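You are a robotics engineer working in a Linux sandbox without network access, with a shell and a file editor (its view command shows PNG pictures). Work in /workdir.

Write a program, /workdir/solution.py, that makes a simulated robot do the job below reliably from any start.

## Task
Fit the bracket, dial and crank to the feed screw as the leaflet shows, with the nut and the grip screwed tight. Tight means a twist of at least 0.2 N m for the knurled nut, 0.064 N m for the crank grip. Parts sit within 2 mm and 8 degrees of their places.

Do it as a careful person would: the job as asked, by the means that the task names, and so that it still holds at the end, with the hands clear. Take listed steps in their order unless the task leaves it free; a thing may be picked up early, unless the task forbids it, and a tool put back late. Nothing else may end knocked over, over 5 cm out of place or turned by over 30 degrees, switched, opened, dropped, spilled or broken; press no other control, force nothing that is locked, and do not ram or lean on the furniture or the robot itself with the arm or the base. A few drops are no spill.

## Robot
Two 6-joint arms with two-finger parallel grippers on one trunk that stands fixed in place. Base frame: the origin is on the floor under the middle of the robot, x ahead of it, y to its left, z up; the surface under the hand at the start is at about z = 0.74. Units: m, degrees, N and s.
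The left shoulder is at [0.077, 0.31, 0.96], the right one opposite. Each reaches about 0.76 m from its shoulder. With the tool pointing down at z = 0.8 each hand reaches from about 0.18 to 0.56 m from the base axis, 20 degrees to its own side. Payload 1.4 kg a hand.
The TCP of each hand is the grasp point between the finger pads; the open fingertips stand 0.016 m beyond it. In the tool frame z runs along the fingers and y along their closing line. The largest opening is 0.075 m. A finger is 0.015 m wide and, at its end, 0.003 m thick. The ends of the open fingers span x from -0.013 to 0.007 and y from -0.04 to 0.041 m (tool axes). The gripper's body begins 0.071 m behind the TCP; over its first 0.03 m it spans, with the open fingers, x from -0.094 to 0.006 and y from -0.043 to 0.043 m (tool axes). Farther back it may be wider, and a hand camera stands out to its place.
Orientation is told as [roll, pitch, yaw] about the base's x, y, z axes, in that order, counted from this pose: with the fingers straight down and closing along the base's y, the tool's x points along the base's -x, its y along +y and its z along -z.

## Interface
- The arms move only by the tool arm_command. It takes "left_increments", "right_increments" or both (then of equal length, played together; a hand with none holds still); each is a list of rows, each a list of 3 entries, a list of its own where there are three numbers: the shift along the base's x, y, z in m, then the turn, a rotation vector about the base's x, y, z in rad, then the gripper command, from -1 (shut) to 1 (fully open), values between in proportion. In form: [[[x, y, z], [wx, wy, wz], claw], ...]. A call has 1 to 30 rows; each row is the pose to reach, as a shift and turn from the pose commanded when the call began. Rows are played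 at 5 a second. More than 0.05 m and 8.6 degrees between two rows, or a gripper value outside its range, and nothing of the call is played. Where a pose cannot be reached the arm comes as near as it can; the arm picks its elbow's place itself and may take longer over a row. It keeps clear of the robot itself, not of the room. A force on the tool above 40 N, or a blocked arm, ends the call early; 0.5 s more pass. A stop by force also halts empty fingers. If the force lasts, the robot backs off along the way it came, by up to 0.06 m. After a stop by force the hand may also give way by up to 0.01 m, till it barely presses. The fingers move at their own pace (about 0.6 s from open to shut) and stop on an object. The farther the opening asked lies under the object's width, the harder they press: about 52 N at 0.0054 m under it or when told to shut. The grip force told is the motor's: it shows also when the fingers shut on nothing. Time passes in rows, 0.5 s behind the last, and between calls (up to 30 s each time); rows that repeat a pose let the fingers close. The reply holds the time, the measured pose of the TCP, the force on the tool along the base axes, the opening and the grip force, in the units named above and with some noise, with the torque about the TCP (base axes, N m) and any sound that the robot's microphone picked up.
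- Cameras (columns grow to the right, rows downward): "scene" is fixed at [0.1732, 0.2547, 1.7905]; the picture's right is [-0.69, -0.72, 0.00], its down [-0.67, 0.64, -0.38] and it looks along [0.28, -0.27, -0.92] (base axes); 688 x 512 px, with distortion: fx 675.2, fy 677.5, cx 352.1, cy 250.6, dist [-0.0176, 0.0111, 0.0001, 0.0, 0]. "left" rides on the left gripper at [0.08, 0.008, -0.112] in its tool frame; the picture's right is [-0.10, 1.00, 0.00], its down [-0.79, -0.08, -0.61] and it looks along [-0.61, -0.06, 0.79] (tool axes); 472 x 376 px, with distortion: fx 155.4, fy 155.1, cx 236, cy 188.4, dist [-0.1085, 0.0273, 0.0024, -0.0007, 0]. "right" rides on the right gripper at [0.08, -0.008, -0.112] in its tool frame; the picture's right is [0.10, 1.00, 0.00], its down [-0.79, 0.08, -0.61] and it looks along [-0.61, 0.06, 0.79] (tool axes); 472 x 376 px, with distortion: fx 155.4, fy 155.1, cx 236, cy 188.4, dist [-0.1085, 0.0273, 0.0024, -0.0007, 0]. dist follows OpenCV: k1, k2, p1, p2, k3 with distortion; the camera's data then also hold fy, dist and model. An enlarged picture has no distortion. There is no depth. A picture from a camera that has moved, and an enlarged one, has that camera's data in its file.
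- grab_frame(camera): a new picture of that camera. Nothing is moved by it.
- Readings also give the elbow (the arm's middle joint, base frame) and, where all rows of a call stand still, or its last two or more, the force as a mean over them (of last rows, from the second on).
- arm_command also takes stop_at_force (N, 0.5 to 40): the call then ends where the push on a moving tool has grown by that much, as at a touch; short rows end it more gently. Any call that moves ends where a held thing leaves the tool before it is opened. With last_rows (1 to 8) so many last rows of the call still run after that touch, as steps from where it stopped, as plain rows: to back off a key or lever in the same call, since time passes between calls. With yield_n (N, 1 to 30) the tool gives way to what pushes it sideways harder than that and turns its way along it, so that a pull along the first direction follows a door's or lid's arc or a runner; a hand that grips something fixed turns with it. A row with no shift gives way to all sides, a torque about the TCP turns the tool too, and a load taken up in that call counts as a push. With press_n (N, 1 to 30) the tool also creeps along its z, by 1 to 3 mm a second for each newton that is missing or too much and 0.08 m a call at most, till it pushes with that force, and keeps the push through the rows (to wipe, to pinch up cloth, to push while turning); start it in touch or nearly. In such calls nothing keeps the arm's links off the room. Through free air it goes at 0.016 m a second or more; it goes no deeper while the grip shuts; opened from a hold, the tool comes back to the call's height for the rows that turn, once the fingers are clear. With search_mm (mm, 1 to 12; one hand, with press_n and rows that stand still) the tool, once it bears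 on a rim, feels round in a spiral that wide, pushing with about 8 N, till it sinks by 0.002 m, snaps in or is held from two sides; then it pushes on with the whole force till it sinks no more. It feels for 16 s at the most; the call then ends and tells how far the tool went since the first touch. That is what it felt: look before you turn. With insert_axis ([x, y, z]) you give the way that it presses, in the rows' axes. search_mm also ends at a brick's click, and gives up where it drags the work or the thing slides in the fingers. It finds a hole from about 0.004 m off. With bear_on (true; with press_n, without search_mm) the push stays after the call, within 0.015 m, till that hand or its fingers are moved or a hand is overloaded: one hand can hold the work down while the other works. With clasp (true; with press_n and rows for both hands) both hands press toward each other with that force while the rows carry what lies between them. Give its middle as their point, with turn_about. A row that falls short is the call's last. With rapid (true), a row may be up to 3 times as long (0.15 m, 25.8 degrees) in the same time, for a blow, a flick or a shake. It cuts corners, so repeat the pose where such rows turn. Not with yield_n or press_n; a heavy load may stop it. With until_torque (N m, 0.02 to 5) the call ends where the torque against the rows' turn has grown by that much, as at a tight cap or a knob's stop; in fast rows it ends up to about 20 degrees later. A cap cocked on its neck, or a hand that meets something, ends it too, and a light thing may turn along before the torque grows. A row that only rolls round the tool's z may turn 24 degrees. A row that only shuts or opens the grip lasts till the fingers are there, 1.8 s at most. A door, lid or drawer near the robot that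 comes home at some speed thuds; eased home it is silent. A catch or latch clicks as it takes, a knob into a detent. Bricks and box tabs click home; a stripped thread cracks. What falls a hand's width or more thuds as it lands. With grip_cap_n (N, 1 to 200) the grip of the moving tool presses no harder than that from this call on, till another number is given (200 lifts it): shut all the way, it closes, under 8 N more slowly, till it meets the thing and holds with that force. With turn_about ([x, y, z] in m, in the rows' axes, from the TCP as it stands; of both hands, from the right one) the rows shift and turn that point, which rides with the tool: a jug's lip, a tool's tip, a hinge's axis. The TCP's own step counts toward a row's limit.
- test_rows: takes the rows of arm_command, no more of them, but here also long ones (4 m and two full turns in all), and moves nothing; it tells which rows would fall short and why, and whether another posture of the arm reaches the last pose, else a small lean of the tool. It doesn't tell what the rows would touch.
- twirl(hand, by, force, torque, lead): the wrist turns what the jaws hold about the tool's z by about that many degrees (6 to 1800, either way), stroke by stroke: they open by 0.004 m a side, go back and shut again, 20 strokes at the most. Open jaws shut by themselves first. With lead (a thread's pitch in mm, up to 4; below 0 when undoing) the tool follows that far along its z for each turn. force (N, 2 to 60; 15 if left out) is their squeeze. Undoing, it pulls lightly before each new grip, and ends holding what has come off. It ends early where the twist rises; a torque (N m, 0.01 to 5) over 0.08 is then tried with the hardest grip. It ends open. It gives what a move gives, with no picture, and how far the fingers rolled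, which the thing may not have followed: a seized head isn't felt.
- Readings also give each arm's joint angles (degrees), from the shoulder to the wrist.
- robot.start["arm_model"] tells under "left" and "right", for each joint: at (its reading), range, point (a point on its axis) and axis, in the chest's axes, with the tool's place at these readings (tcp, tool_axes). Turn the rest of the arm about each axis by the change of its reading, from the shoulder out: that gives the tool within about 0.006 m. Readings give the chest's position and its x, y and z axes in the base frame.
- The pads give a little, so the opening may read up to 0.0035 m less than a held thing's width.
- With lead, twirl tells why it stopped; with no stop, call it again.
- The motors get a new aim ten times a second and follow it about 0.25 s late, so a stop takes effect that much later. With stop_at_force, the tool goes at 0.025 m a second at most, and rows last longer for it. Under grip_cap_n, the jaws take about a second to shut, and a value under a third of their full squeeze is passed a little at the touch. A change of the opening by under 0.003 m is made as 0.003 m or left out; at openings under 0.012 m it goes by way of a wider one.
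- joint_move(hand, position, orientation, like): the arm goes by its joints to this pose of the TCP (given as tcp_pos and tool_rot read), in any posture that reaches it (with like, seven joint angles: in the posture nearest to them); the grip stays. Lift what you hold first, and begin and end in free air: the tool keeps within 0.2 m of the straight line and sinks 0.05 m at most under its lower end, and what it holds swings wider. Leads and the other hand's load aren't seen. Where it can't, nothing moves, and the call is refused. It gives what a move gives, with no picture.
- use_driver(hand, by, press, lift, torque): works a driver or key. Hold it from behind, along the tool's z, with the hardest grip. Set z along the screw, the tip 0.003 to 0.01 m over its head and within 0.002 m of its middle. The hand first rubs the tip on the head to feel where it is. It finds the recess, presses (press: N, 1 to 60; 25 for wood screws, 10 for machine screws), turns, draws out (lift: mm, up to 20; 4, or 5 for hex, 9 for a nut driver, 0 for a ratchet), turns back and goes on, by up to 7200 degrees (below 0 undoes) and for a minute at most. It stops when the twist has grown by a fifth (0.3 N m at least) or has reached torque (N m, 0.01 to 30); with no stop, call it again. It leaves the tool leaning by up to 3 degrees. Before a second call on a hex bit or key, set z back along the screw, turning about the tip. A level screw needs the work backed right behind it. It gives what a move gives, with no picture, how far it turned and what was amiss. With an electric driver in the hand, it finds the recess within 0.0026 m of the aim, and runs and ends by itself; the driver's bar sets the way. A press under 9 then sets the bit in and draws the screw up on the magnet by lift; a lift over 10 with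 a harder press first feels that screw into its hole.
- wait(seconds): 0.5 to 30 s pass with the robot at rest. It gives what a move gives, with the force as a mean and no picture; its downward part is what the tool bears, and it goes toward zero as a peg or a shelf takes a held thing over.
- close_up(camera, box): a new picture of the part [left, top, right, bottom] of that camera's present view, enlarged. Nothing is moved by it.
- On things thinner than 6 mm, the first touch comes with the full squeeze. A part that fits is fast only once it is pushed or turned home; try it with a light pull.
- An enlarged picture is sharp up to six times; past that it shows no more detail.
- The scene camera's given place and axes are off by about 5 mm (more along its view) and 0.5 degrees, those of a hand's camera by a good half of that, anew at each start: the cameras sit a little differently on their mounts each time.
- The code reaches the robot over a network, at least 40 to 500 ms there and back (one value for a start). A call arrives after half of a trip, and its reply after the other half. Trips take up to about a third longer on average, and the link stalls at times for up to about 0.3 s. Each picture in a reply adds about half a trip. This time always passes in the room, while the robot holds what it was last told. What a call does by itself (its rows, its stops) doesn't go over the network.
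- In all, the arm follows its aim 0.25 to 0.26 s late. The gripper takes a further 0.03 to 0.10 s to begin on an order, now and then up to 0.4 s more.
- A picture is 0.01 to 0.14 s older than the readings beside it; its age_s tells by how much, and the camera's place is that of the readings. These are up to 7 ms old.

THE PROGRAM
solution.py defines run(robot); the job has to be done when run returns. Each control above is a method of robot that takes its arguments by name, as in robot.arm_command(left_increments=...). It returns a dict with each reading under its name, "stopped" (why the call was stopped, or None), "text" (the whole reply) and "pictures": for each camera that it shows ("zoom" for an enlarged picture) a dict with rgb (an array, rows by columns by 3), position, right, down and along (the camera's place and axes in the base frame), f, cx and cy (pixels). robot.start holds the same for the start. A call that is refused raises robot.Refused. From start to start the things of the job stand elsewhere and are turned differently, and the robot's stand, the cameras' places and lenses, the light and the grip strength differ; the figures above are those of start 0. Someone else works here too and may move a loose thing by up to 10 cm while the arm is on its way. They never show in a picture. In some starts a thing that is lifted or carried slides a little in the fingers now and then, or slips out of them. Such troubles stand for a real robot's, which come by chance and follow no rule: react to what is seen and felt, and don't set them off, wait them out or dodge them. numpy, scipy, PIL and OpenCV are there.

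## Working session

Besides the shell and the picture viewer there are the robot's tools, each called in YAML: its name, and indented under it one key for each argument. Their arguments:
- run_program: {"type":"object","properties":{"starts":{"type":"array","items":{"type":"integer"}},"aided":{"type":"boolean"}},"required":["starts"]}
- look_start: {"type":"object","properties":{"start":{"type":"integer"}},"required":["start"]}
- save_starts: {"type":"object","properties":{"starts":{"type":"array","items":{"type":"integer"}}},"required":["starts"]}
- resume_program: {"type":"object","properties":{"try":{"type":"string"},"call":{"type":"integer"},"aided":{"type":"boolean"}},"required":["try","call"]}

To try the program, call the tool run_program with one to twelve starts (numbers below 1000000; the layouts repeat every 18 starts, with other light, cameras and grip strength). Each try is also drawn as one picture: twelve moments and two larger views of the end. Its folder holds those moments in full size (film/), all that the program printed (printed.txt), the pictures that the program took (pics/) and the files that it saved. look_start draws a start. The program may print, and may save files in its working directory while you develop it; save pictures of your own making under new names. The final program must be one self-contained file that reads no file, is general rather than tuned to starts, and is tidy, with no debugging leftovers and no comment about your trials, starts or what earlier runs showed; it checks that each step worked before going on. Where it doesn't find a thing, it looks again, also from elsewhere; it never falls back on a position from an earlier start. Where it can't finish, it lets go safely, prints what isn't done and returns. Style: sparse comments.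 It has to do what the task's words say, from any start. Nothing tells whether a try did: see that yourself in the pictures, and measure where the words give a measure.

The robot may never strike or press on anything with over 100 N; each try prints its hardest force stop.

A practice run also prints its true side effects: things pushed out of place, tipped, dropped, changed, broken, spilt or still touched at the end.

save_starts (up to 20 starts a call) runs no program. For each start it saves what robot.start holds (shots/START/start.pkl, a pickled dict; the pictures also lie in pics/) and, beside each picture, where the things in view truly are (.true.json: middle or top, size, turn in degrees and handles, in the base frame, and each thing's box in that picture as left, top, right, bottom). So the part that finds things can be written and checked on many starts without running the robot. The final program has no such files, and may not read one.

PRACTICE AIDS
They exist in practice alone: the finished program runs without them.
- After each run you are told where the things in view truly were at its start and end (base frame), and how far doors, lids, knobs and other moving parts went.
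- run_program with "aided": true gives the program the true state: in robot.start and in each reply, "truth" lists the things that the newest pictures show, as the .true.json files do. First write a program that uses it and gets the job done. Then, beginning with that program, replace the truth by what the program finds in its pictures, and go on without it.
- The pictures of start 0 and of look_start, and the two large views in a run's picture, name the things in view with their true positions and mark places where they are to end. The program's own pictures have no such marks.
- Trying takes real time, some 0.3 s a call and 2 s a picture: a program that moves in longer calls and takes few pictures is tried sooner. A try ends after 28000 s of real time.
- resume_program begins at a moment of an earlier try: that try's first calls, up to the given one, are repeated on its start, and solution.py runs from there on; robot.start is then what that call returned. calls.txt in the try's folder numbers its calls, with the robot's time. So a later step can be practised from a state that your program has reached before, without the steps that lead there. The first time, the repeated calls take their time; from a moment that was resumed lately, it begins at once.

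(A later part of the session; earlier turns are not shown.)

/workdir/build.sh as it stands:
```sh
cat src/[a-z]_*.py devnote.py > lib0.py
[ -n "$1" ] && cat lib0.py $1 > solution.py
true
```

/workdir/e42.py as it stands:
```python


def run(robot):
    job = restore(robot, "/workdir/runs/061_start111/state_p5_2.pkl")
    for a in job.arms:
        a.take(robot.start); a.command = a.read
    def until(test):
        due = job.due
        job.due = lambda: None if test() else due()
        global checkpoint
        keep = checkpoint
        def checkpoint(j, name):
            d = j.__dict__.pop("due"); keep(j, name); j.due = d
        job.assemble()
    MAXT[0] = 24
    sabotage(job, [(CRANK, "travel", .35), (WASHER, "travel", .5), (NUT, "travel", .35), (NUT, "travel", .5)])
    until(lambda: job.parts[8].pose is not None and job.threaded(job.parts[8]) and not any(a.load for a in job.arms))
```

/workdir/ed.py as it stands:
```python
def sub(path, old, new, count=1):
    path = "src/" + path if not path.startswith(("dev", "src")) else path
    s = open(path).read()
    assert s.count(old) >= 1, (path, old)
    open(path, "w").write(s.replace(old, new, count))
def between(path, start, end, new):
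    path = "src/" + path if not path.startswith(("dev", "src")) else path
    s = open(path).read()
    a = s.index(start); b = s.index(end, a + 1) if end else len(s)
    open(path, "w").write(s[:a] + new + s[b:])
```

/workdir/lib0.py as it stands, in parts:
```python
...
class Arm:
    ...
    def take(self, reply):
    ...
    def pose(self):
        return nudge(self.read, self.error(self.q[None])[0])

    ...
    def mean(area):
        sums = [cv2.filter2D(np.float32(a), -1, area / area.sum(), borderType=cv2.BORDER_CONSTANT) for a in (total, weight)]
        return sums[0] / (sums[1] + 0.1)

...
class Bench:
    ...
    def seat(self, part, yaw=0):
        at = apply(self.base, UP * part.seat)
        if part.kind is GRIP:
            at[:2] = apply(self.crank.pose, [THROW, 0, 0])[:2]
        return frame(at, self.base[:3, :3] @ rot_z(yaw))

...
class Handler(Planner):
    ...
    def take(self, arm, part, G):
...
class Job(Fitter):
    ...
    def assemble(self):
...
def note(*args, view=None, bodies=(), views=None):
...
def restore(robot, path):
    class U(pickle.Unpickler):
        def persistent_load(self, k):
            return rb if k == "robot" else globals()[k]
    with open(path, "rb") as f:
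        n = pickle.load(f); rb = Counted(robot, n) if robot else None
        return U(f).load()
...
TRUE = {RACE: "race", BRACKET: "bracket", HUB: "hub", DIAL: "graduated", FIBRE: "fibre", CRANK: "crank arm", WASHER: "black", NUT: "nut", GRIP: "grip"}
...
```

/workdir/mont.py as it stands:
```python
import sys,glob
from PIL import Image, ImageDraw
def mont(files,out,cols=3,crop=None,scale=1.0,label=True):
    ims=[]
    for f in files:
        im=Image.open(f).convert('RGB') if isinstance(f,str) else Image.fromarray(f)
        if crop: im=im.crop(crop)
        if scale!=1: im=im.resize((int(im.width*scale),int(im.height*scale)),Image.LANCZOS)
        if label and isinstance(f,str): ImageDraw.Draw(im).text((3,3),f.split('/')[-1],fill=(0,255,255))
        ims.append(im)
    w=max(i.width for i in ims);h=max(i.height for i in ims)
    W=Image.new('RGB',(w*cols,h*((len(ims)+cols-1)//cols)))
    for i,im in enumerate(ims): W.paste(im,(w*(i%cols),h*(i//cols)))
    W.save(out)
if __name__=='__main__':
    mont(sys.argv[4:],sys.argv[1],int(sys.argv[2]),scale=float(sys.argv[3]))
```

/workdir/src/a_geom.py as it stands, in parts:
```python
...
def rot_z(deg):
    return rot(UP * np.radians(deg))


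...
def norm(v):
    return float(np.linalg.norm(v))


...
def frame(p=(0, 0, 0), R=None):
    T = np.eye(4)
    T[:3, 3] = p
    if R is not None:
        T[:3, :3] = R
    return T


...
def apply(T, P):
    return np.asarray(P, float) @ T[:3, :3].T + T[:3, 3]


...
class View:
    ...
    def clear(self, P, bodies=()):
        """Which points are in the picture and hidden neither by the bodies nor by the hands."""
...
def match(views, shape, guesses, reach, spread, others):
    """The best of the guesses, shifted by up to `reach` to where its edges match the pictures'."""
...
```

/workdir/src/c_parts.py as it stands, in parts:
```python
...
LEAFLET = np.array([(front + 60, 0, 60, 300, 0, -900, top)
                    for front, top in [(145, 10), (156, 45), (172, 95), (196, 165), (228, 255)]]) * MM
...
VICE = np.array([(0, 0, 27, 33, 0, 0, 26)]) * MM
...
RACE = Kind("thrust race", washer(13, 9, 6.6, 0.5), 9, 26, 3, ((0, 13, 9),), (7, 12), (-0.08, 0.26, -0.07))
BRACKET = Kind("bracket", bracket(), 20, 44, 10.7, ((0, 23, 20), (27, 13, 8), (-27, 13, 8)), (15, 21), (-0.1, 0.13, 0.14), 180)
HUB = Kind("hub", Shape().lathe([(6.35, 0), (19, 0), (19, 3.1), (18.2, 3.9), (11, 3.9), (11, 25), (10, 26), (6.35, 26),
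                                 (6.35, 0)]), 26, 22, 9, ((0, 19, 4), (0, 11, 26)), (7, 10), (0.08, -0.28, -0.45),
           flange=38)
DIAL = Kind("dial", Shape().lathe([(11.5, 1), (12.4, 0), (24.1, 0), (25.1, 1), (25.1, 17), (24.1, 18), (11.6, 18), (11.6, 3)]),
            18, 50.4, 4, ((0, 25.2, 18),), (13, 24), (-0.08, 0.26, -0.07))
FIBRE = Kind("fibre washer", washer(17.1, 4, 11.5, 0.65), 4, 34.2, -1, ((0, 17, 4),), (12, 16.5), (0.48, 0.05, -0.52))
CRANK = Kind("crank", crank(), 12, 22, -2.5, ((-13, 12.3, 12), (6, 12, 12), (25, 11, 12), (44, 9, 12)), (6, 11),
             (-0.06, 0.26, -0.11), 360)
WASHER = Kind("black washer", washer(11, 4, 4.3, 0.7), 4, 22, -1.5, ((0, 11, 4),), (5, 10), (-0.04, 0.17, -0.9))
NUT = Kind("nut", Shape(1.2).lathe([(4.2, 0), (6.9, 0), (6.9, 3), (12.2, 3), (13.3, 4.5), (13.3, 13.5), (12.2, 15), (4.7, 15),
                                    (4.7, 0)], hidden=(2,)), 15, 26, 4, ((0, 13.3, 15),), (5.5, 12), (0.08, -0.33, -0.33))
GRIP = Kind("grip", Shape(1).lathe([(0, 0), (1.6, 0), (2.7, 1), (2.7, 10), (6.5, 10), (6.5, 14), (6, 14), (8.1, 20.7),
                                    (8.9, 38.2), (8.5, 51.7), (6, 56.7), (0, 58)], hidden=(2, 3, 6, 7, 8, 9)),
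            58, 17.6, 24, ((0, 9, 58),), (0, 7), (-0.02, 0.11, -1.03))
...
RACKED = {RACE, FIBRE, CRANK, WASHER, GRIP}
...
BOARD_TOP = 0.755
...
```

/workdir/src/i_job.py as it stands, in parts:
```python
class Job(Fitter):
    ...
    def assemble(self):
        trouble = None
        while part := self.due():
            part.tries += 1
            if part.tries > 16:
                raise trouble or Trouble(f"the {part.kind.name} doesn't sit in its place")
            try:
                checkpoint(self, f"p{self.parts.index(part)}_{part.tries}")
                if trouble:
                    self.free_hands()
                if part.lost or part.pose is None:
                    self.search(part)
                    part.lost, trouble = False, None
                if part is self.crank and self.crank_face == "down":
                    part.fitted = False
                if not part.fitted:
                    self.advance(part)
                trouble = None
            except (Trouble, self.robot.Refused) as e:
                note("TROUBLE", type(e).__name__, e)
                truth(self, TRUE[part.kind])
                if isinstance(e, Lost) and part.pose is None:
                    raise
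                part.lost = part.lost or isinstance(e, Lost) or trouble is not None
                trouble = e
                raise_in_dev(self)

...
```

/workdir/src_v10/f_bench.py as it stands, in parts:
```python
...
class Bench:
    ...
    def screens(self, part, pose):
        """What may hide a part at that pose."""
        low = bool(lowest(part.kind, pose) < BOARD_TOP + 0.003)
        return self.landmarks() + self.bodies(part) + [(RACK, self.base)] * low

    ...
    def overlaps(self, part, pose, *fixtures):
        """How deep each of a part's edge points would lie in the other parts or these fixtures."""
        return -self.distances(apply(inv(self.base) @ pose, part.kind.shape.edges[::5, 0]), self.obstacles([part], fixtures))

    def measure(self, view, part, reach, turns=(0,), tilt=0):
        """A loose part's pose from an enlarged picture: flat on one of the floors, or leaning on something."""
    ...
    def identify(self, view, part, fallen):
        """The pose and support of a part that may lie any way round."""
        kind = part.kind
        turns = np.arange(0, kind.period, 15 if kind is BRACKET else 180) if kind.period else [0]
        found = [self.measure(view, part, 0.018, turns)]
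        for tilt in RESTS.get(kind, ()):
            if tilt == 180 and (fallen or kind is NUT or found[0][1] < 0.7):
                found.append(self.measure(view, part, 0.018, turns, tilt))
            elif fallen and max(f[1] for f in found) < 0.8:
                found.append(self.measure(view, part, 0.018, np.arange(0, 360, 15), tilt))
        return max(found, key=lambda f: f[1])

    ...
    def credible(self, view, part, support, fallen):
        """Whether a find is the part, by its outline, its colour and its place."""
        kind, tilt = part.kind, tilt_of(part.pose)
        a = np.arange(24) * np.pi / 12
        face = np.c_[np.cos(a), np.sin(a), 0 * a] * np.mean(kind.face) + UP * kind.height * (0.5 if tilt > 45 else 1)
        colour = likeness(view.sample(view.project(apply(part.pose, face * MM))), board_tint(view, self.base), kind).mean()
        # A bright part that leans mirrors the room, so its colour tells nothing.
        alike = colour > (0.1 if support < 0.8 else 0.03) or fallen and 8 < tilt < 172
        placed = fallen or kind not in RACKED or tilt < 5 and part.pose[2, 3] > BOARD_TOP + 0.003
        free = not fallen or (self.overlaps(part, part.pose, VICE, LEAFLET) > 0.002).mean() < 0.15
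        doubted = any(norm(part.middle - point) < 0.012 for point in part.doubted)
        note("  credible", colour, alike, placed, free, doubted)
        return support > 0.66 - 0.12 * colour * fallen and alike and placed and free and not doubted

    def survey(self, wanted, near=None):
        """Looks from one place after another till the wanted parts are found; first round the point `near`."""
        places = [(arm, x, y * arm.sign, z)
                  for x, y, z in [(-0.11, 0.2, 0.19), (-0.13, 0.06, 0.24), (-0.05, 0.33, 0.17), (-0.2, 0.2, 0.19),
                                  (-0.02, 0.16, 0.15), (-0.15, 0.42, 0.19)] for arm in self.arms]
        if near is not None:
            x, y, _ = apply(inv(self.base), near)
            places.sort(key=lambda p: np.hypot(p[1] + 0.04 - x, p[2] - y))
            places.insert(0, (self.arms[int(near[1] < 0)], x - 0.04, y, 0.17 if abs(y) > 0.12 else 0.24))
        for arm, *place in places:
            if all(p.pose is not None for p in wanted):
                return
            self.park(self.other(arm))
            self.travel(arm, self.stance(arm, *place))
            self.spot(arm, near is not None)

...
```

```bash
cd /workdir/runs/068_start334/dbg && python /workdir/mont.py /workdir/m.png 3 0.55 046.jpg 047.jpg 049.jpg 051.jpg 052.jpg 055.jpg; cd /workdir; awk '/STOPPED 106/{exit} /bracket|held/' runs/068_start334/notes.txt | cut -c1-150; tail -n 30 runs/068_start334/notes.txt | grep -v glide | cut -c1-150; grep -n "^RESTS\|^FACES\|^def stable_tilts\|^def side_tilts" -A3 src/*.py
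```

```text
4s measure bracket 0 (0.389 0.782 0.795 0.795 0.773 0.727) [-179.4 18.0 -4.0] 31.8 97.5 #10
4s spot bracket 0.407 0.795 31.8
8s held 0.851 [0.0 -0.4 1.4 -0.1 0.1 -0.0] at [-114.6 110.6 8.1] 0.048 #25
8s held 0.971 [-0.1 -0.0 0.3 -0.1 0.1 -0.0] at [-113.4 110.9 40.8] 0.045 #26
8s held 0.812 [0.1 0.2 -1.2 0.0 -0.0 0.0] at [-2.9 2.1 201.6] 0.803 #29 #30
8s held 0.798 [-0.8 1.1 -0.3 0.0 -0.1 0.0] at [-1.6 0.4 186.0] 0.717 #31 #32
9s held 0.874 [0.3 -0.3 0.8 -0.0 0.0 0.0] at [-0.4 -0.4 172.0] 0.515 #33 #34
9s held 0.875 [1.0 -0.4 -0.7 -0.0 0.0 -0.0] at [-0.5 -0.0 92.8] 0.144 #36 #37
10s PLAN bracket  right 6.608 pitch 40.0 63.8
10s measure bracket 0 (0.361 0.577 0.770 0.710 0.434) [-180.0 21.6 -2.6] 31.9 97.4 #42
10s held 0.782 [-1.3 1.4 0.8 -0.1 0.0 -0.1] at [-181.3 23.1 -1.8] 31.9 #43
10s held 0.857 [0.5 1.0 -0.1 -0.1 0.0 -0.1] at [-184.0 20.5 26.9] 30.8 #44
191s   credible 0.028 False True True False
192s measure bracket 0 (0.236 0.205 0.214 0.162 0.183 0.170) [-181.8 38.7 -0.0] 0.001 31.3 #562
193s measure bracket 180 (0.266 0.217 0.259 0.269 0.253 0.272) [-183.9 33.2 15.3] 153.1 -54.2 #563
193s spot bracket 0.310 0.272 153.1
193s   credible 0.090 True True True False
193s travel left [290.0 430.0 1030.0] [168.3 140.7 140.7]
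193s travel right [510.7 -262.7 925.0] [147.6 121.7 121.7]
193s look right 0.695 [-0.8 -0.2 0.0 0.0 -0.2 0.0] #564
193s measure bracket 0 (0.403 0.724 0.716 0.699 0.696 0.667) [-188.7 15.0 -8.4] 23.3 97.7 #565
194s measure bracket 180 (0.470 0.447 0.414 0.477 0.471 0.441) [-193.1 11.2 8.3] 169.8 -51.2 #566
194s spot bracket 0.497 0.724 23.3
194s   credible 0.687 True True True False
194s PLAN bracket  right 10.3 pitch 40.0 55.4
194s travel right [379.1 -67.8 805.0] [122.4 12.0 12.0]
194s look right 0.549 [0.4 -0.2 0.2 0.1 0.2 -0.2] #567
195s measure bracket 0 (0.262 0.299 0.361 0.761 0.761 0.566) [-189.1 15.3 -4.9] 23.3 97.1 #568
195s moved [-0.4 0.3 3.5 0.1 -0.0 -0.6]
195s held 0.845 [0.5 0.5 0.0 -0.0 0.0 -0.0] at [-188.7 16.0 -4.6] 23.4 #569
195s width 43.4 23.5
195s held 0.832 [0.2 0.2 -0.2 -0.2 0.1 -0.1] at [-192.4 12.2 23.9] 22.1 #570
195s grasp miss [0.7 -0.1 0.5 0.3 -0.3 -0.3]
195s travel right [578.3 -77.0 983.4] [31.0 22.6 22.6]
195s STOPPED 505 stopped in row 13 (right hand): the held thing left the tool; the commanded pose is now the measured one
195s TEXT 505 heard: thud
195s TROUBLE Lost the bracket has left the fingers
195s    TRUE screw bracket [-123.0 16.0 10.0] foot/top [0.0 20.0] tilt 0 yaw 84.0
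src/c_parts.py:155:RESTS = {NUT: (180, 90), GRIP: (88,), HUB: (180, 110), RACE: (90,), DIAL: (180, 90), BRACKET: (180,), CRANK: (90,)}
src/c_parts.py-156-BOARD_TOP = 0.755
src/c_parts.py-157-FINGER_CORNER = np.array([6.3, 0, 15.4]) * MM
src/c_parts.py-158-PAD = np.array([1, 0, 10]) * MM
--
src/c_parts.py:169:def side_tilts(kind):
src/c_parts.py-170-    return [tilt for tilt in RESTS.get(kind, ()) if tilt < 180]
src/c_parts.py-171-
src/c_parts.py-172-
src/c_parts.py:173:def stable_tilts(kind):
src/c_parts.py-174-    """The tilts at which a part can be left on the board, the best first."""
src/c_parts.py-175-    return side_tilts(kind) if kind is GRIP else [0, *side_tilts(kind), 180]
src/c_parts.py-176-
--
src/e_scan.py:106:FACES = {DIAL: read_scale, NUT: read_boss}
src/e_scan.py-107-
src/e_scan.py-108-
src/e_scan.py-109-def guess_board(views, warmth, step=0.008):
```

View /workdir/m.png

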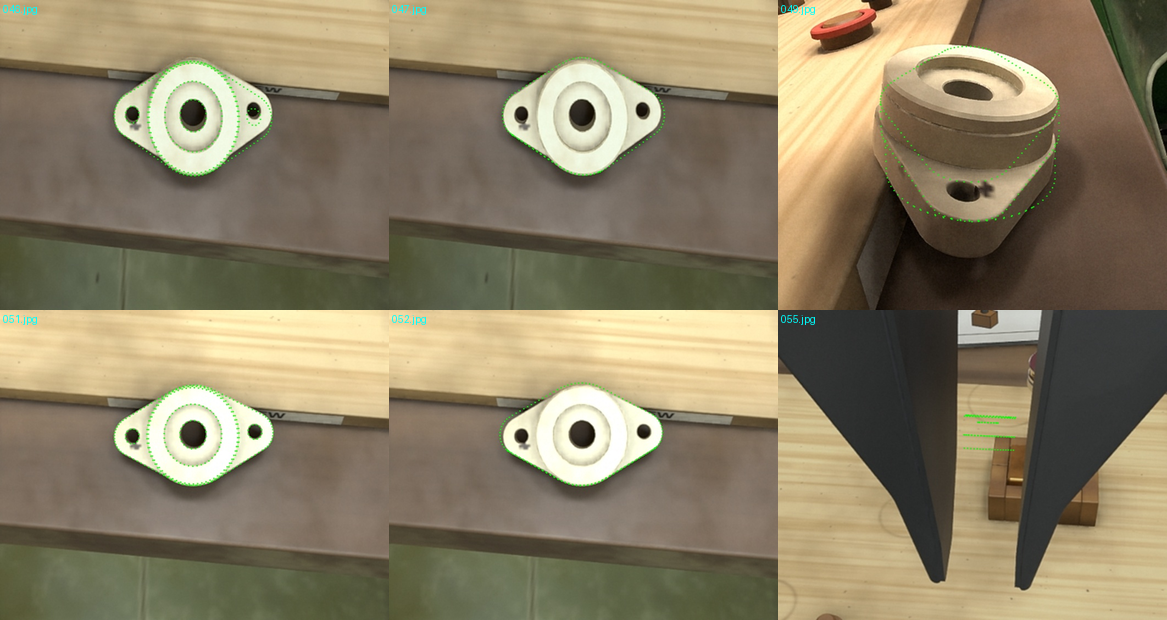

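```bash
cd /workdir && cat > t68.py <<'E'
import re,glob,numpy as np,sys,collections
rows=[]
W={'thrust race':'race','bracket':'bracket','hub':'hub','dial':'graduated','fibre washer':'fibre','crank':'crank arm','black washer':'black','nut':'nut','grip':'grip'}
for f in glob.glob('runs/06[4-8]_*/notes.txt'):
    true={};ms=[];L=open(f).read().splitlines()
    for i,l in enumerate(L):
        m=re.match(r'\d+s\s+TRUE (.*?) \[(.*?)\] foot/top \[(.*?)\] tilt (\d+)',l)
        if m and 'TROUBLE' in L[i-1]+L[i-2]:
            if 'TROUBLE' in L[i-1]: true={}
            true.setdefault(m[1],[]).append((np.array(m[2].split(),float),int(m[4])))
        m=re.match(r'\d+s measure (.*?) (\d+) \((.*?)\) \[(.*?)\] ([\d.]+) \S+ #(\d+)',l)
        if m: ms.append((m[1],int(m[2]),max(map(float,m[3].split()),default=0),np.array(m[4].split(),float),float(m[5]),m[6]))
        elif ' spot ' in l and true:
            k=ms[-1][0];c=L[i+1].split()
            t=[x for n,v in true.items() if W[k] in n for x in v]
            if t:
                b=max(ms,key=lambda m:m[2]);t=min(t,key=lambda x:np.hypot(*(x[0]-b[3])[:2]));d=np.hypot(*(t[0]-b[3])[:2])
                rows.append(dict(f=f[5:17],k=k,real=d<(35 if k in('grip','crank') else 22),tt=t[1],ms=ms,b=b,col=float(c[2]),flags=c[3:]))
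            ms=[]
        elif ' measure ' not in l: ms=[]
if __name__=='__main__':
  for k in ('bracket','hub'):
    print(k)
    for up in (1,0):
        print(' up' if up else ' inv',' '.join(f"{r['ms'][0][2]:.2f}/{r['ms'][1][2]:.2f}" for r in rows if r['k']==k and r['real'] and (r['tt']<45 if up else r['tt']>135) and len(r['ms'])>1))
  print('ghosts accepted')
  for r in rows:
    if not r['real'] and r['b'][2]>.66-.12*r['col'] and r['flags'][:3]==['True']*3: print(r['f'],r['k'],r['b'][2],r['b'][3],r['b'][4],r['col'],r['b'][5],r['flags'][3:])
  for k in W: print(k,np.percentile([r['col'] for r in rows if r['k']==k and r['real']] or [0],[0,5,20,50]).round(2))
E
python t68.py
```

```text
bracket
 up 0.74/0.41 0.69/0.31 0.71/0.39 0.72/0.32 0.68/0.33 0.69/0.30 0.72/0.36 0.72/0.38 0.72/0.36 0.72/0.34 0.72/0.32 0.72/0.40 0.84/0.58 0.79/0.60 0.81/0.57 0.84/0.62 0.81/0.49 0.84/0.58 0.76/0.49 0.80/0.56 0.80/0.55 0.85/0.60 0.85/0.58 0.84/0.48 0.63/0.39 0.76/0.41 0.78/0.41 0.82/0.67 0.90/0.57 0.84/0.42 0.75/0.46 0.75/0.55 0.79/0.47 0.62/0.68 0.62/0.58 0.61/0.47 0.59/0.68 0.81/0.57 0.65/0.60 0.64/0.65 0.84/0.54 0.59/0.47 0.62/0.59 0.65/0.56 0.82/0.63 0.82/0.68 0.60/0.50 0.27/0.25 0.83/0.68 0.78/0.58 0.79/0.57 0.76/0.60 0.78/0.56 0.60/0.51 0.62/0.47 0.64/0.47 0.61/0.52 0.46/0.76 0.76/0.47 0.77/0.41 0.58/0.42 0.83/0.58 0.84/0.49 0.65/0.46 0.25/0.43 0.66/0.54 0.53/0.39 0.34/0.53 0.56/0.42 0.32/0.42 0.57/0.47 0.81/0.47 0.80/0.45 0.79/0.43 0.82/0.60 0.64/0.53 0.31/0.54 0.80/0.59 0.84/0.47 0.85/0.59 0.87/0.54 0.83/0.49 0.86/0.58 0.83/0.54 0.86/0.57 0.83/0.45 0.82/0.48 0.80/0.52 0.68/0.45 0.83/0.38 0.78/0.46 0.83/0.47 0.87/0.53 0.85/0.55 0.85/0.53 0.85/0.57 0.61/0.43 0.78/0.54 0.63/0.45 0.75/0.65 0.60/0.75 0.78/0.74 0.59/0.52 0.74/0.65 0.79/0.49 0.74/0.70 0.57/0.61 0.75/0.47 0.80/0.51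 0.24/0.31 0.75/0.46 0.77/0.52 0.74/0.44 0.75/0.64 0.78/0.46 0.76/0.50 0.77/0.47 0.78/0.41 0.57/0.47 0.60/0.49 0.77/0.68 0.56/0.69 0.75/0.43 0.79/0.53 0.30/0.33 0.75/0.53 0.75/0.46 0.80/0.45 0.60/0.48 0.73/0.47 0.77/0.68 0.39/0.47 0.78/0.51 0.29/0.37 0.76/0.55 0.79/0.54 0.38/0.51 0.77/0.50 0.33/0.35 0.56/0.62 0.76/0.53 0.79/0.55 0.52/0.46 0.77/0.44 0.74/0.50 0.76/0.43 0.73/0.53 0.76/0.51 0.37/0.47 0.78/0.43 0.58/0.42 0.50/0.42 0.72/0.46 0.75/0.70 0.56/0.66 0.77/0.53 0.74/0.54 0.47/0.42 0.78/0.61 0.24/0.27 0.72/0.48 0.76/0.95 0.86/0.68 0.83/0.54 0.82/0.47
 inv 0.27/0.94 0.33/0.92
hub
 up 0.88/0.45 0.79/0.50 0.67/0.61 0.58/0.64 0.62/0.57 0.54/0.78 0.71/0.74 0.68/0.60 0.64/0.62 0.66/0.61 0.54/0.75 0.59/0.74 0.68/0.65 0.60/0.65 0.63/0.62 0.59/0.68 0.54/0.74 0.50/0.57 0.55/0.46 0.46/0.47 0.66/0.62 0.68/0.61 0.60/0.69 0.59/0.61 0.65/0.70 0.50/0.76 0.50/0.52 0.52/0.56 0.51/0.48 0.58/0.63 0.67/0.60 0.52/0.75 0.54/0.47 0.54/0.47 0.60/0.61 0.68/0.72 0.68/0.64 0.80/0.37 0.84/0.40 0.77/0.48 0.90/0.48 0.90/0.43 0.82/0.52 0.84/0.42 0.80/0.49 0.83/0.35 0.87/0.30 0.87/0.46 0.83/0.55 0.86/0.49 0.89/0.45 0.79/0.38 0.83/0.38 0.83/0.41 0.89/0.34 0.86/0.55 0.87/0.43 0.82/0.51 0.83/0.59 0.74/0.49 0.84/0.31 0.88/0.31 0.90/0.52 0.89/0.60
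 inv 
ghosts accepted
066_start108 hub 0.605 [-19.5  96.1  -0. ] 0.006 0.687 322 ['False']
066_start108 hub 0.738 [-14.9 146.3  -0. ] 0.005 0.665 451 ['False']
066_start108 hub 0.646 [-19.3  96.2  -0. ] 0.006 0.678 545 ['True']
066_start108 hub 0.764 [-14.9 145.8  -0. ] 0.006 0.691 581 ['True']
066_start108 hub 0.634 [-19.8 163.7  -0. ] 0.006 0.685 604 ['False']
066_start108 hub 0.614 [ 51.  -70.1  18.9] 110.0 0.444 652 ['False']
066_start108 grip 0.657 [ 20.4 -23.6   6.1] 87.9 0.276 790 ['False']
066_start110 crank 0.583 [ 159.  -141.1  -15. ] 0.006 0.866 151 ['False']
066_start110 grip 0.756 [-132.6 -184.3    2.4] 8.053 0.257 352 ['False']
066_start110 grip 0.617 [-126.3 -184.1  -15.6] 27.7 0.648 380 ['False']
066_start110 grip 0.568 [-128.  -182.4  -17.1] 24.9 0.847 402 ['True']
066_start110 grip 0.754 [-131.1 -182.6    3.4] 6.77 0.236 461 ['True']
066_start110 grip 0.707 [-144.1 -125.1    2.2] 19.4 0.007 467 ['False']
066_start110 grip 0.577 [-132.6 -172.6  -11.6] 22.3 0.71 472 ['True']
066_start110 grip 0.667 [  9.  -30.8   6.2] 87.7 0.774 487 ['False']
066_start102 grip 0.868 [  -2.2 -337.4    6. ] 88.8 0.006 333 ['False']
066_start102 grip 0.725 [ -36.2 -352.8   -6.3] 86.9 0.017 354 ['False']
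066_start102 grip 0.695 [-120.5 -169.4    1.6] 32.7 0.578 379 ['False']
066_start102 grip 0.692 [-109.9 -173.8    3.1] 31.7 0.625 388 ['False']
066_start114 grip 0.688 [  86.4 -240.6    6.2] 88.2 0.004 44 ['False']
066_start114 nut 0.671 [ 140.9 -197.4    0. ] 180.0 0.525 116 ['True']
066_start114 nut 0.64 [ 141.  -197.5    0. ] 180.0 0.522 118 ['True']
066_start114 nut 0.744 [ 141.3 -197.     0. ] 180.0 0.507 132 ['True']
066_start114 nut 0.7 [ 141.  -196.8   -0. ] 180.0 0.496 134 ['True']
066_start114 nut 0.715 [ 140.7 -196.5   -0. ] 180.0 0.641 137 ['True']
066_start114 nut 0.816 [ 140.7 -196.6    0. ] 180.0 0.643 139 ['True']
066_start114 nut 0.728 [ 139.7 -196.8   -0. ] 180.0 0.448 148 ['True']
066_start114 nut 0.781 [ 139.4 -196.9    0. ] 180.0 0.443 153 ['True']
066_start114 nut 0.78 [ 138.9 -195.9   -0. ] 180.0 0.472 169 ['True']
066_start114 nut 0.612 [-70.5 346.1  15. ] 180.0 0.692 263 ['False']
066_start114 nut 0.644 [-75.8 343.3   5.7] 115.9 0.328 295 ['True']
066_start114 nut 0.638 [-63.5 347.6  10.7] 82.8 0.32 308 ['True']
066_start114 nut 0.74 [ 139.2 -196.5   -0. ] 180.0 0.611 344 ['True']
066_start114 nut 0.697 [ 141.4 -197.1    0. ] 180.0 0.575 374 ['True']
066_start114 nut 0.658 [ 141.3 -197.1    0. ] 180.0 0.573 376 ['True']
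066_start114 nut 0.805 [ 141.7 -196.2   -0. ] 180.0 0.287 385 ['True']
066_start114 nut 0.68 [-60.6 355.9  -1.7] 89.8 0.382 419 ['False']
066_start114 nut 0.678 [-75.  343.7   2.5] 102.8 0.309 453 ['True']
066_start114 nut 0.697 [-5.590e+01  3.429e+02 -3.000e-01] 89.9 0.427 495 ['True']
066_start114 nut 0.636 [-73.8 343.1   5.6] 128.8 0.371 498 ['True']
066_start114 nut 0.762 [ 139.2 -196.3   -0. ] 180.0 0.587 553 ['False']
066_start114 crank 0.611 [153.6  88.  -15. ] 0.002 0.766 660 ['False']
066_start114 crank 0.658 [153.6  87.8 -15. ] 0.005 0.742 690 ['True']
066_start114 thrust race 0.678 [-38.7 -53.2  13. ] 90.4 0.015 838 ['False']
066_start112 crank 0.669 [ -10.6 -332.4    9.2] 42.1 0.061 315 ['False']
066_start112 crank 0.725 [ -2.8 -28.8   5.1] 31.5 0.0 336 ['False']
066_start112 crank 0.695 [ -83.6 -332.4   11.1] 45.4 0.135 340 ['False']
066_start112 crank 0.704 [ -4.  -29.5   6.9] 31.9 0.0 361 ['True']
066_start112 crank 0.679 [  64.3 -329.6    6.9] 36.4 0.056 373 ['False']
066_start112 crank 0.711 [ -4.3 -29.1   7. ] 32.7 0.0 396 ['True']
066_start112 crank 0.7 [   1.3 -333.4    4.1] 36.3 0.028 404 ['False']
066_start112 crank 0.714 [ -4.4 -29.7   7. ] 32.0 0.0 426 ['True']
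066_start112 crank 0.731 [  -4.3 -325.9    9.9] 36.3 0.03 433 ['True']
066_start115 grip 0.882 [  87.1 -212.4    6.2] 88.2 0.003 66 ['False']
066_start115 grip 0.672 [ 159.9 -111.6   -8.8] 87.9 0.001 98 ['False']
066_start115 fibre washer 0.677 [ -33.1 -199.8    9.3] 47.3 0.0 523 ['False']
066_start115 fibre washer 0.781 [15.  75.5  8.7] 31.6 0.0 542 ['False']
066_start115 fibre washer 0.795 [14.9 75.5  8.7] 31.9 0.0 632 ['False']
066_start115 fibre washer 0.781 [14.8 75.3  8.8] 31.7 0.0 676 ['True']
065_start154 nut 0.688 [  29.4 -257.7   13.3] 89.9 0.0 275 ['False']
065_start154 nut 0.855 [ -59.8 -385.3    0.9] 90.3 0.254 291 ['False']
066_start103 crank 0.833 [  0.3 189.9  20. ] 42.0 0.056 189 ['False']
066_start103 grip 0.591 [ -82.1 -176.4   -0. ] 0.006 0.681 419 ['False']
066_start103 grip 0.597 [ -70.3 -177.8    3.8] 31.7 0.599 434 ['True']
066_start103 grip 0.573 [ -79.6 -172.4    2.2] 20.2 0.739 459 ['True']
066_start103 grip 0.671 [  11.9 -136.     6.1] 88.1 0.471 472 ['False']
066_start103 grip 0.605 [ -82.2 -173.8   -0. ] 0.003 0.628 486 ['True']
066_start103 grip 0.735 [ -78.9 -177.6    0. ] 0.007 0.41 505 ['True']
066_start103 grip 0.578 [ -79.4 -172.8    2.2] 20.0 0.816 510 ['True']
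066_start103 grip 0.569 [ -79.2 -172.6    0.7] 19.5 0.81 516 ['True']
066_start103 grip 0.703 [   8.4 -140.8    6.8] 83.5 0.345 528 ['True']
066_start103 grip 0.725 [ -76.4 -184.     1.3] 32.2 0.47 539 ['True']
066_start103 thrust race 0.645 [168.   86.9  -2. ] 91.1 0.58 569 ['False']
066_start104 grip 0.833 [  4.8 262.9   6.1] 88.1 0.002 241 ['False']
066_start104 grip 0.597 [-108.6 -183.6   -1.5] 33.4 0.654 364 ['False']
066_start104 grip 0.743 [  6.9 332.8   6.1] 88.2 0.002 400 ['True']
066_start116 grip 0.607 [-112.  -182.1    2.6] 33.3 0.627 179 ['False']
066_start116 grip 0.728 [9.7 7.2 4. ] 41.3 0.261 186 ['False']
066_start116 grip 0.595 [-106.7 -181.2    3.9] 32.8 0.701 221 ['True']
066_start116 grip 0.735 [-109.1 -179.3    1.2] 20.5 0.574 277 ['True']
066_start116 grip 0.62 [-106.4  175.6   -0.6] 29.6 0.341 300 ['False']
066_start116 grip 0.677 [ 4.70e+01 -3.32e+02 -3.00e-01] 53.5 0.0 361 ['False']
066_start116 grip 0.715 [-120.6 -170.9    4.3] 33.7 0.506 382 ['False']
066_start116 grip 0.734 [-108.7 -178.6    2.7] 33.9 0.434 410 ['True']
066_start116 grip 0.705 [-120.7 -171.2    4.1] 33.4 0.552 454 ['True']
066_start116 grip 0.715 [-110.5 -179.6    4.2] 32.7 0.427 587 ['False']
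068_start334 bracket 0.671 [18.6 37.3 18. ] 41.6 0.218 55 ['False']
068_start334 bracket 0.618 [70.1  5.4 27.7] 136.2 0.385 70 ['False']
068_start334 bracket 0.709 [  38.4 -179.9   24.4] 36.7 0.043 154 ['False']
068_start334 bracket 0.757 [  36.9 -188.2   25.5] 36.7 0.055 188 ['True']
068_start334 bracket 0.647 [31.9 52.2 32.2] 139.1 0.609 197 ['False']
068_start334 bracket 0.688 [  23.4 -250.6   31.2] 137.8 0.151 258 ['False']
068_start334 bracket 0.647 [33.5 53.3 30.7] 139.1 0.606 291 ['True']
068_start334 bracket 0.636 [65.  10.  31.9] 137.1 0.283 310 ['True']
068_start334 bracket 0.565 [160.8 183.8   5. ] 179.6 0.815 353 ['False']
068_start334 bracket 0.739 [  36.5 -187.8   25.6] 36.8 0.054 445 ['True']
068_start334 bracket 0.695 [  38.5 -187.3   24.2] 36.8 0.054 447 ['True']
068_start334 bracket 0.665 [ -35.1 -187.1   15.7] 46.1 0.023 449 ['False']
068_start334 bracket 0.711 [32.3 54.3 32. ] 139.7 0.706 484 ['True']
068_start334 bracket 0.631 [  28.4 -256.6   27.5] 140.7 0.242 539 ['True']
068_start334 bracket 0.576 [160.4 184.1   5. ] 179.4 0.799 547 ['True']
066_start107 grip 0.664 [  85.1 -181.5    2.5] 26.2 0.0 123 ['False']
066_start107 grip 0.719 [-114.9 -168.1    3.8] 20.2 0.676 160 ['False']
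066_start107 grip 0.797 [  34.6 -188.2    6.1] 88.1 0.002 168 ['False']
066_start107 grip 0.831 [  86.1 -245.2    6.1] 88.2 0.002 207 ['False']
066_start107 grip 0.695 [-120.8 -170.2    2.8] 32.6 0.519 239 ['True']
066_start107 nut 0.686 [ 12.5 -18.   17.4] 96.6 0.054 305 ['False']
066_start107 nut 0.822 [-7.1  7.2 18.1] 115.7 0.042 315 ['False']
066_start107 nut 0.868 [ 156.1 -176.1    0. ] 180.0 0.261 345 ['True']
066_start107 nut 0.69 [-115.9 -104.6   16.8] 162.3 0.02 351 ['False']
066_start107 crank 0.809 [  49.  -180.6   36.5] 43.6 0.076 633 ['False']
066_start107 crank 0.601 [-80.  -56.8  42.3] 48.5 0.966 688 ['False']
066_start107 crank 0.713 [ -2.8 -29.4   5.8] 34.7 0.001 713 ['False']
thrust race [0.07 0.48 0.67 0.78]
bracket [0.09 0.36 0.71 0.84]
hub [0.1  0.14 0.23 0.51]
dial [0.02 0.27 0.63 0.86]
fibre washer [0.01 0.08 0.33 0.53]
crank [0.01 0.09 0.26 0.49]
black washer [0.15 0.18 0.39 0.49]
nut [0.16 0.18 0.29 0.68]
grip [0.01 0.05 0.27 0.4 ]
```

```bash
cd /workdir && cat > t69.py <<'E'
from t68 import *
for k in W:
    R=[r for r in rows if r['k']==k and r['real'] and r['b'][2]>.62 and abs(r['b'][4]-r['tt'])<12]
    print(k,len(R),' '.join(f"{r['col']:.2f}({r['b'][2]:.2f},{r['tt']})" for r in sorted(R,key=lambda r:r['col'])[:7]))
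E
python t69.py; sed -n 98,112p src/c_parts.py; sed -n 148,160p src/c_parts.py; grep -n "doubted" src/*.py | cut -c1-170
```

```text
thrust race 19 0.07(0.81,16) 0.47(0.76,0) 0.54(0.89,0) 0.54(0.81,0) 0.64(0.76,0) 0.70(0.81,0) 0.72(0.76,0)
bracket 126 0.36(0.78,20) 0.36(0.78,20) 0.36(0.76,20) 0.36(0.79,20) 0.40(0.82,20) 0.40(0.83,20) 0.40(0.82,20)
hub 44 0.38(0.95,110) 0.39(0.90,0) 0.40(0.93,110) 0.42(0.83,0) 0.43(0.82,0) 0.45(0.79,15) 0.45(0.88,0)
dial 32 0.02(0.88,16) 0.13(0.77,13) 0.38(0.85,28) 0.40(0.90,0) 0.48(0.73,14) 0.54(0.75,10) 0.62(0.65,180)
fibre washer 13 0.01(0.90,0) 0.01(0.95,0) 0.19(0.89,0) 0.22(0.82,13) 0.29(0.89,0) 0.32(0.87,0) 0.35(0.70,25)
crank 55 0.20(0.67,0) 0.22(0.78,0) 0.23(0.70,0) 0.37(0.76,0) 0.41(0.74,0) 0.42(0.76,13) 0.48(0.87,0)
black washer 11 0.15(0.79,0) 0.36(0.81,0) 0.42(0.84,0) 0.44(0.77,0) 0.46(0.83,0) 0.49(0.79,0) 0.67(0.81,0)
nut 33 0.16(0.76,0) 0.18(0.74,180) 0.18(0.79,180) 0.25(0.82,180) 0.25(0.79,180) 0.26(0.80,180) 0.29(0.89,180)
grip 35 0.17(0.77,88) 0.17(0.70,90) 0.18(0.81,88) 0.24(0.85,90) 0.24(0.68,90) 0.31(0.95,90) 0.34(0.89,88)
    """A sort of part. Lengths in mm, from the middle of its foot."""
    name: str
    shape: Shape
    height: float
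    width: float            # between the fingers
    hold: float             # how high the fingers' lowest corner goes
    bulk: tuple             # upright cylinders that hold it: x, radius, top
    face: tuple             # inner and outer radius of its top
    colour: tuple           # red and blue over green, and brightness: logs, against the board's
    period: float = 0       # the turn after which it looks the same; 0 where it is round
    flange: float = 0       # between the fingers when it is upside down, where that is much more


@dataclass(frozen=True)
class Thread:
            58, 17.6, 24, ((0, 9, 58),), (0, 7), (-0.02, 0.11, -1.03))
KINDS = [RACE, BRACKET, HUB, DIAL, FIBRE, CRANK, WASHER, NUT, GRIP]
STEPS = [(RACE, 92), (BRACKET, 101), (RACE, 117), (HUB, 126), (DIAL, 130), (FIBRE, 148), (CRANK, 152), (WASHER, 164),
         (NUT, 168), (GRIP, 154)]
RACKED = {RACE, FIBRE, CRANK, WASHER, GRIP}
THREADS = {NUT: Thread(1.25 * MM, 0.2, 200), GRIP: Thread(1.0 * MM, 0.064, 25)}
# The tilts at which a part can lie and has another outline than upright.
RESTS = {NUT: (180, 90), GRIP: (88,), HUB: (180, 110), RACE: (90,), DIAL: (180, 90), BRACKET: (180,), CRANK: (90,)}
BOARD_TOP = 0.755
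FINGER_CORNER = np.array([6.3, 0, 15.4]) * MM
PAD = np.array([1, 0, 10]) * MM


src/f_bench.py:12:    doubted: tuple = ()         # places where it seemed to be but couldn't be had
src/f_bench.py:272:        doubted = any(norm(part.middle - point) < 0.012 for point in part.doubted)
src/f_bench.py:273:        note("  credible", colour, alike, placed, free, doubted)
src/f_bench.py:274:        return support > 0.66 - 0.12 * colour * fallen and alike and placed and free and not doubted
src/g_plan.py:186:            part.doubted += (part.middle,)
src/h_work.py:85:                part.doubted += (part.middle,) * (part.tries > 1)
src/i_job.py:68:        if part.pose is None and part.doubted:
src/i_job.py:69:            part.doubted, part.tries = (), part.tries + 5
```

```bash
cd /workdir && grep -n "def clear" -A22 src/a_geom.py | head -50
```

```text
287:    def clear(self, P, bodies=()):
288-        """Which points are in the picture and hidden neither by the bodies nor by the hands."""
289-        ok = self.inside(self.project(P))
290-        for shape, T in [*bodies, *self.covers]:
291-            back = inv(T)
292-            idx = np.flatnonzero(ok)
293-            ok[idx] = ~shape.hides(apply(back, self.eye), apply(back, P[idx]))
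294-        return ok
295-
296-    def contour(self, shape, T, bodies=()):
297-        P, tangent = shape.contour(apply(inv(T), self.eye))
298-        P, tangent = apply(T, P), tangent @ T[:3, :3].T
299-        ok = self.clear(P, [(shape, T), *(b for b in bodies if b[0] is not shape or b[1] is not T)])
300-        return P[ok], tangent[ok]
301-
302-    def normals(self, P, tangent):
303-        uv = self.project(P)
304-        t = unit(self.project(P + tangent * 1e-4) - uv)
305-        return uv, np.c_[-t[:, 1], t[:, 0]]
306-
307-    def slopes(self, uv, n, reach, along=1.0):
308-        """Edge strength at whole steps from -reach to reach along the normals."""
309-        steps = np.arange(-reach - 1, reach + 2)[None, :, None]
```

```bash
cd /workdir && python - <<'E'
from ed import *
sub("c_parts.py","RACKED = {RACE, FIBRE, CRANK, WASHER, GRIP}\n","RACKED = {RACE, FIBRE, CRANK, WASHER, GRIP}\nBRIGHT = {RACE, HUB, DIAL, CRANK, NUT}\n")
between("f_bench.py","        # A bright part that leans","    def survey",'''        # A bright part that leans mirrors the room, so its colour tells nothing.
        mirrors = fallen and kind in BRIGHT and 8 < tilt < 172 and support > 0.75
        alike = mirrors or colour > (0.1 if support < 0.8 else 0.03)
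        if fallen:
            shown = view.clear(apply(part.pose, kind.shape.edges[::3, 0]), self.screens(part, part.pose)).mean()
            placed = shown > 0.45 and (self.overlaps(part, part.pose, VICE, LEAFLET) > 0.002).mean() < 0.15
        else:
            placed = kind not in RACKED or tilt < 5 and part.pose[2, 3] > BOARD_TOP + 0.003
        chances = 3 if colour > 0.35 and support > 0.7 else 1
        doubted = sum(norm(part.middle - point) < 0.012 for point in part.doubted) >= chances
        note("  credible", colour, alike, placed, True, doubted, fallen and shown)
        return support > 0.66 - 0.12 * colour * fallen and alike and placed and not doubted

''')
sub("f_bench.py",'''                found.append(self.measure(view, part, 0.018, turns, tilt))
''','''                pose, support = self.measure(view, part, 0.018, turns, tilt)
                found.append((pose, support - 0.2 * (kind is BRACKET)))     # its bare underside matches too easily
''')
sub("i_job.py","part.tries > 16","part.tries > 22")
E
sh rs.sh 068_start334 p1_2 'until(lambda: job.parts[1].fitted)'
```

```text
11s CHECKPOINT p1_2 call 106 t 161.2
```

resume_program:
  try: "068_start334"
  call: 106
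  aided: true

```text
start 334: the program ran to its end; ended at 280 s after 85 calls; force stops 0; side effects: none; picture: runs/069_start334/film.png
truly, at the start (base frame, m): thrust race middle [0.465, 0.025, 0.766], turned -90.0 degrees; thrust race middle [0.465, 0.085, 0.766], turned -90.0 degrees; screw bracket middle [0.395, -0.065, 0.761], turned 95.0 degrees; dial hub middle [0.599, 0.207, 0.768], turned -16.0 degrees; graduated dial middle [0.503, 0.201, 0.764], turned 172.0 degrees; fibre washer middle [0.465, -0.195, 0.764], turned -90.0 degrees; crank arm middle [0.58, -0.249, 0.768], turned -90.0 degrees; black washer middle [0.465, -0.26, 0.764], turned -90.0 degrees; knurled nut middle [0.528, -0.477, 0.747], turned 59.0 degrees; crank grip middle [0.58, -0.355, 0.788], turned -90.0 degrees; feed screw middle [0.58, -0.085, 0.845], turned -90.0 degrees; feed screw board middle [0.545, -0.085, 0.758], turned -90.0 degrees
truly, at the end (base frame, m): thrust race middle [0.58, -0.085, 0.851], turned -99.0 degrees; thrust race middle [0.465, 0.085, 0.766], turned -90.0 degrees; screw bracket middle [0.58, -0.086, 0.866], turned 91.0 degrees; dial hub middle [0.599, 0.207, 0.768], turned -16.0 degrees; graduated dial middle [0.503, 0.201, 0.764], turned 172.0 degrees; fibre washer middle [0.465, -0.195, 0.764], turned -90.0 degrees; crank arm middle [0.58, -0.249, 0.768], turned -90.0 degrees; black washer middle [0.465, -0.26, 0.764], turned -90.0 degrees; knurled nut middle [0.528, -0.477, 0.747], turned 59.0 degrees; crank grip middle [0.58, -0.355, 0.788], turned -90.0 degrees; feed screw middle [0.58, -0.085, 0.845], turned -90.0 degrees; feed screw board middle [0.545, -0.085, 0.758], turned -90.0 degrees; leaflet middle [0.851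, -0.06, 0.873], turned -80.0 degrees
```

```bash
cd /workdir && grep "PLAN\|TROUBLE\|credible\|spot\|STOPPED" runs/069_start334/notes.txt | cut -c1-140; grep -h "CHECKPOINT p6_" runs/068_start307/notes.txt runs/068_start316/notes.txt
cat > e45.py <<'F'


def run(robot):
    job = restore(robot, "/workdir/runs/RUN/state_p6_1.pkl")
    for a in job.arms:
        a.take(robot.start); a.command = a.read
    crank, first = job.crank, [True]
    real_bring, real_check = Job.bring, Job.check_seat
    def bring(self, arm, target):
        if first[0]:
            target = self.seat(crank, YAW)
        return real_bring(self, arm, target)
    def check(self, part, arms):
        if first[0]:
            first[0] = False
            part.pose = part.pose @ frame(R=rot_z(-150 - YAW))
        return real_check(self, part, arms)
    Job.bring, Job.check_seat = bring, check
    due = Job.due
    Job.due = lambda self: None if crank.fitted else due(self)
    job.assemble()
F
sed 's/RUN/068_start307/; s/YAW/-179/g' e45.py > e42.py; sh build.sh e42.py
```

```text
2s spot bracket 0.699 0.617 15.9
2s   credible 0.893 True True True False 0.938
2s PLAN bracket  right 11.4 pitch 45.0 64.4
3s STOPPED 123 stopped in row 13 (right hand): the held thing left the tool; the commanded pose is now the measured one
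3s TROUBLE Lost the bracket has left the fingers
3s spot bracket 0.914 0.811 0.002
3s   credible 0.984 True True True False 1.000
4s PLAN bracket  right 11.3 pitch 45.0 54.6
20s CHECKPOINT p6_1 call 335 t 370.4
23s CHECKPOINT p6_2 call 382 t 421.9
23s CHECKPOINT p6_1 call 343 t 414.8
26s CHECKPOINT p6_2 call 385 t 469.4
```

resume_program:
  try: "068_start307"
  call: 335
  aided: true

```text
start 307: the program crashed; ended at 670 s after 273 calls; force stops 0; side effects: crank arm is still touched; picture: runs/070_start307/film.png
truly, at the start (base frame, m): thrust race middle [0.365, 0.225, 0.766], turned -90.0 degrees; thrust race middle [0.365, 0.285, 0.766], turned -90.0 degrees; screw bracket middle [0.513, 0.219, 0.765], turned 124.0 degrees; dial hub middle [0.477, 0.41, 0.768], turned 99.0 degrees; graduated dial middle [0.399, 0.424, 0.764], turned -19.0 degrees; fibre washer middle [0.365, 0.005, 0.764], turned -90.0 degrees; crank arm middle [0.48, -0.048, 0.768], turned -90.0 degrees; black washer middle [0.365, -0.06, 0.764], turned -90.0 degrees; knurled nut middle [0.269, -0.056, 0.747], turned 57.0 degrees; crank grip middle [0.48, -0.155, 0.788], turned -90.0 degrees; feed screw middle [0.48, 0.115, 0.845], turned -90.0 degrees; feed screw board middle [0.445, 0.115, 0.758], turned -90.0 degrees
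truly, at the end (base frame, m): thrust race middle [0.48, 0.115, 0.851], turned -118.0 degrees; thrust race middle [0.48, 0.115, 0.876], turned -129.0 degrees; screw bracket middle [0.48, 0.115, 0.866], turned 90.0 degrees; dial hub middle [0.479, 0.115, 0.894], turned 40.0 degrees; graduated dial middle [0.479, 0.115, 0.894], turned -79.0 degrees; fibre washer middle [0.479, 0.115, 0.905], turned -90.0 degrees; crank arm middle [0.347, 0.077, 0.795], turned -31.0 degrees; black washer middle [0.365, -0.06, 0.764], turned -90.0 degrees; knurled nut middle [0.269, -0.056, 0.747], turned 57.0 degrees; crank grip middle [0.48, -0.155, 0.788], turned -90.0 degrees; feed screw board middle [0.445, 0.115, 0.758], turned -90.0 degrees; feed screw middle [0.48, 0.115, 0.845], turned -90.0 degrees; leaflet middle [0.725, 0.187, 0.873], turned -85.0 degrees
too many troubles
```

```bash
cd /workdir && grep "PLAN\|TROUBLE\|inspect\|TRUE\|STOPPED\|BLOCKED" runs/070_start307/notes.txt | cut -c1-140
```

```text
1s PLAN crank  right 9.024 pitch 40.0 90.5
1s TROUBLE Trouble the crank has shifted too far in the fingers
1s    TRUE crank arm [0.0 -164.0 42.0] foot/top [36.0 49.0] tilt 0 yaw -90.0
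2s    TRUE crank arm [-137.0 -48.0 6.0] foot/top [0.0 12.0] tilt 0 yaw -73.0
2s PLAN crank  left 8.906 pitch 45.0 -72.5
2s TROUBLE Trouble the crank has shifted too far in the fingers
2s    TRUE crank arm [-140.0 -46.0 38.0] foot/top [31.0 45.0] tilt 1 yaw -73.0
3s    TRUE crank arm [-129.0 -32.0 6.0] foot/top [0.0 12.0] tilt 0 yaw 9.000
4s TROUBLE Lost no hand can take the crank where it lies
4s    TRUE crank arm [-129.0 -32.0 6.0] foot/top [0.0 12.0] tilt 0 yaw 9.000
7s PLAN crank ferry left 1.782 pitch 91.2 15.7
7s TROUBLE Lost the crank isn't where it was
7s    TRUE crank arm [-129.0 -32.0 6.0] foot/top [0.0 12.0] tilt 0 yaw 9.000
14s PLAN crank  left 8.818 pitch 45.0 9.031
14s TROUBLE Trouble the crank has shifted too far in the fingers
14s    TRUE crank arm [-131.0 -31.0 40.0] foot/top [34.0 46.0] tilt 0 yaw 9.000
14s    TRUE crank arm [-139.0 -47.0 6.0] foot/top [0.0 12.0] tilt 0 yaw -90.0
15s PLAN crank  left 9.512 pitch 45.0 -88.9
15s TROUBLE Trouble the crank has shifted too far in the fingers
15s    TRUE crank arm [-141.0 -46.0 38.0] foot/top [31.0 45.0] tilt 1 yaw -89.0
15s    TRUE crank arm [-139.0 -48.0 6.0] foot/top [0.0 12.0] tilt 0 yaw -90.0
18s PLAN crank  left 9.624 pitch 45.0 -89.4
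18s TROUBLE Trouble the crank has shifted too far in the fingers
18s    TRUE crank arm [-140.0 -47.0 38.0] foot/top [32.0 45.0] tilt 1 yaw -90.0
18s    TRUE crank arm [-129.0 -40.0 6.0] foot/top [0.0 12.0] tilt 0 yaw -31.0
18s PLAN crank  left 9.489 pitch 45.0 -30.3
19s TROUBLE Trouble the crank has shifted too far in the fingers
19s    TRUE crank arm [-132.0 -40.0 39.0] foot/top [33.0 45.0] tilt 1 yaw -31.0
19s    TRUE crank arm [-131.0 -40.0 6.0] foot/top [0.0 12.0] tilt 0 yaw -31.0
21s PLAN crank  left 9.565 pitch 45.0 -30.2
22s TROUBLE Trouble the crank has shifted too far in the fingers
22s    TRUE crank arm [-134.0 -38.0 38.0] foot/top [32.0 45.0] tilt 1 yaw -31.0
22s    TRUE crank arm [-128.0 -40.0 6.0] foot/top [0.0 12.0] tilt 0 yaw -31.0
22s PLAN crank  left 9.529 pitch 45.0 -30.7
22s TROUBLE Trouble the crank has shifted too far in the fingers
22s    TRUE crank arm [-132.0 -38.0 40.0] foot/top [33.0 46.0] tilt 0 yaw -31.0
```

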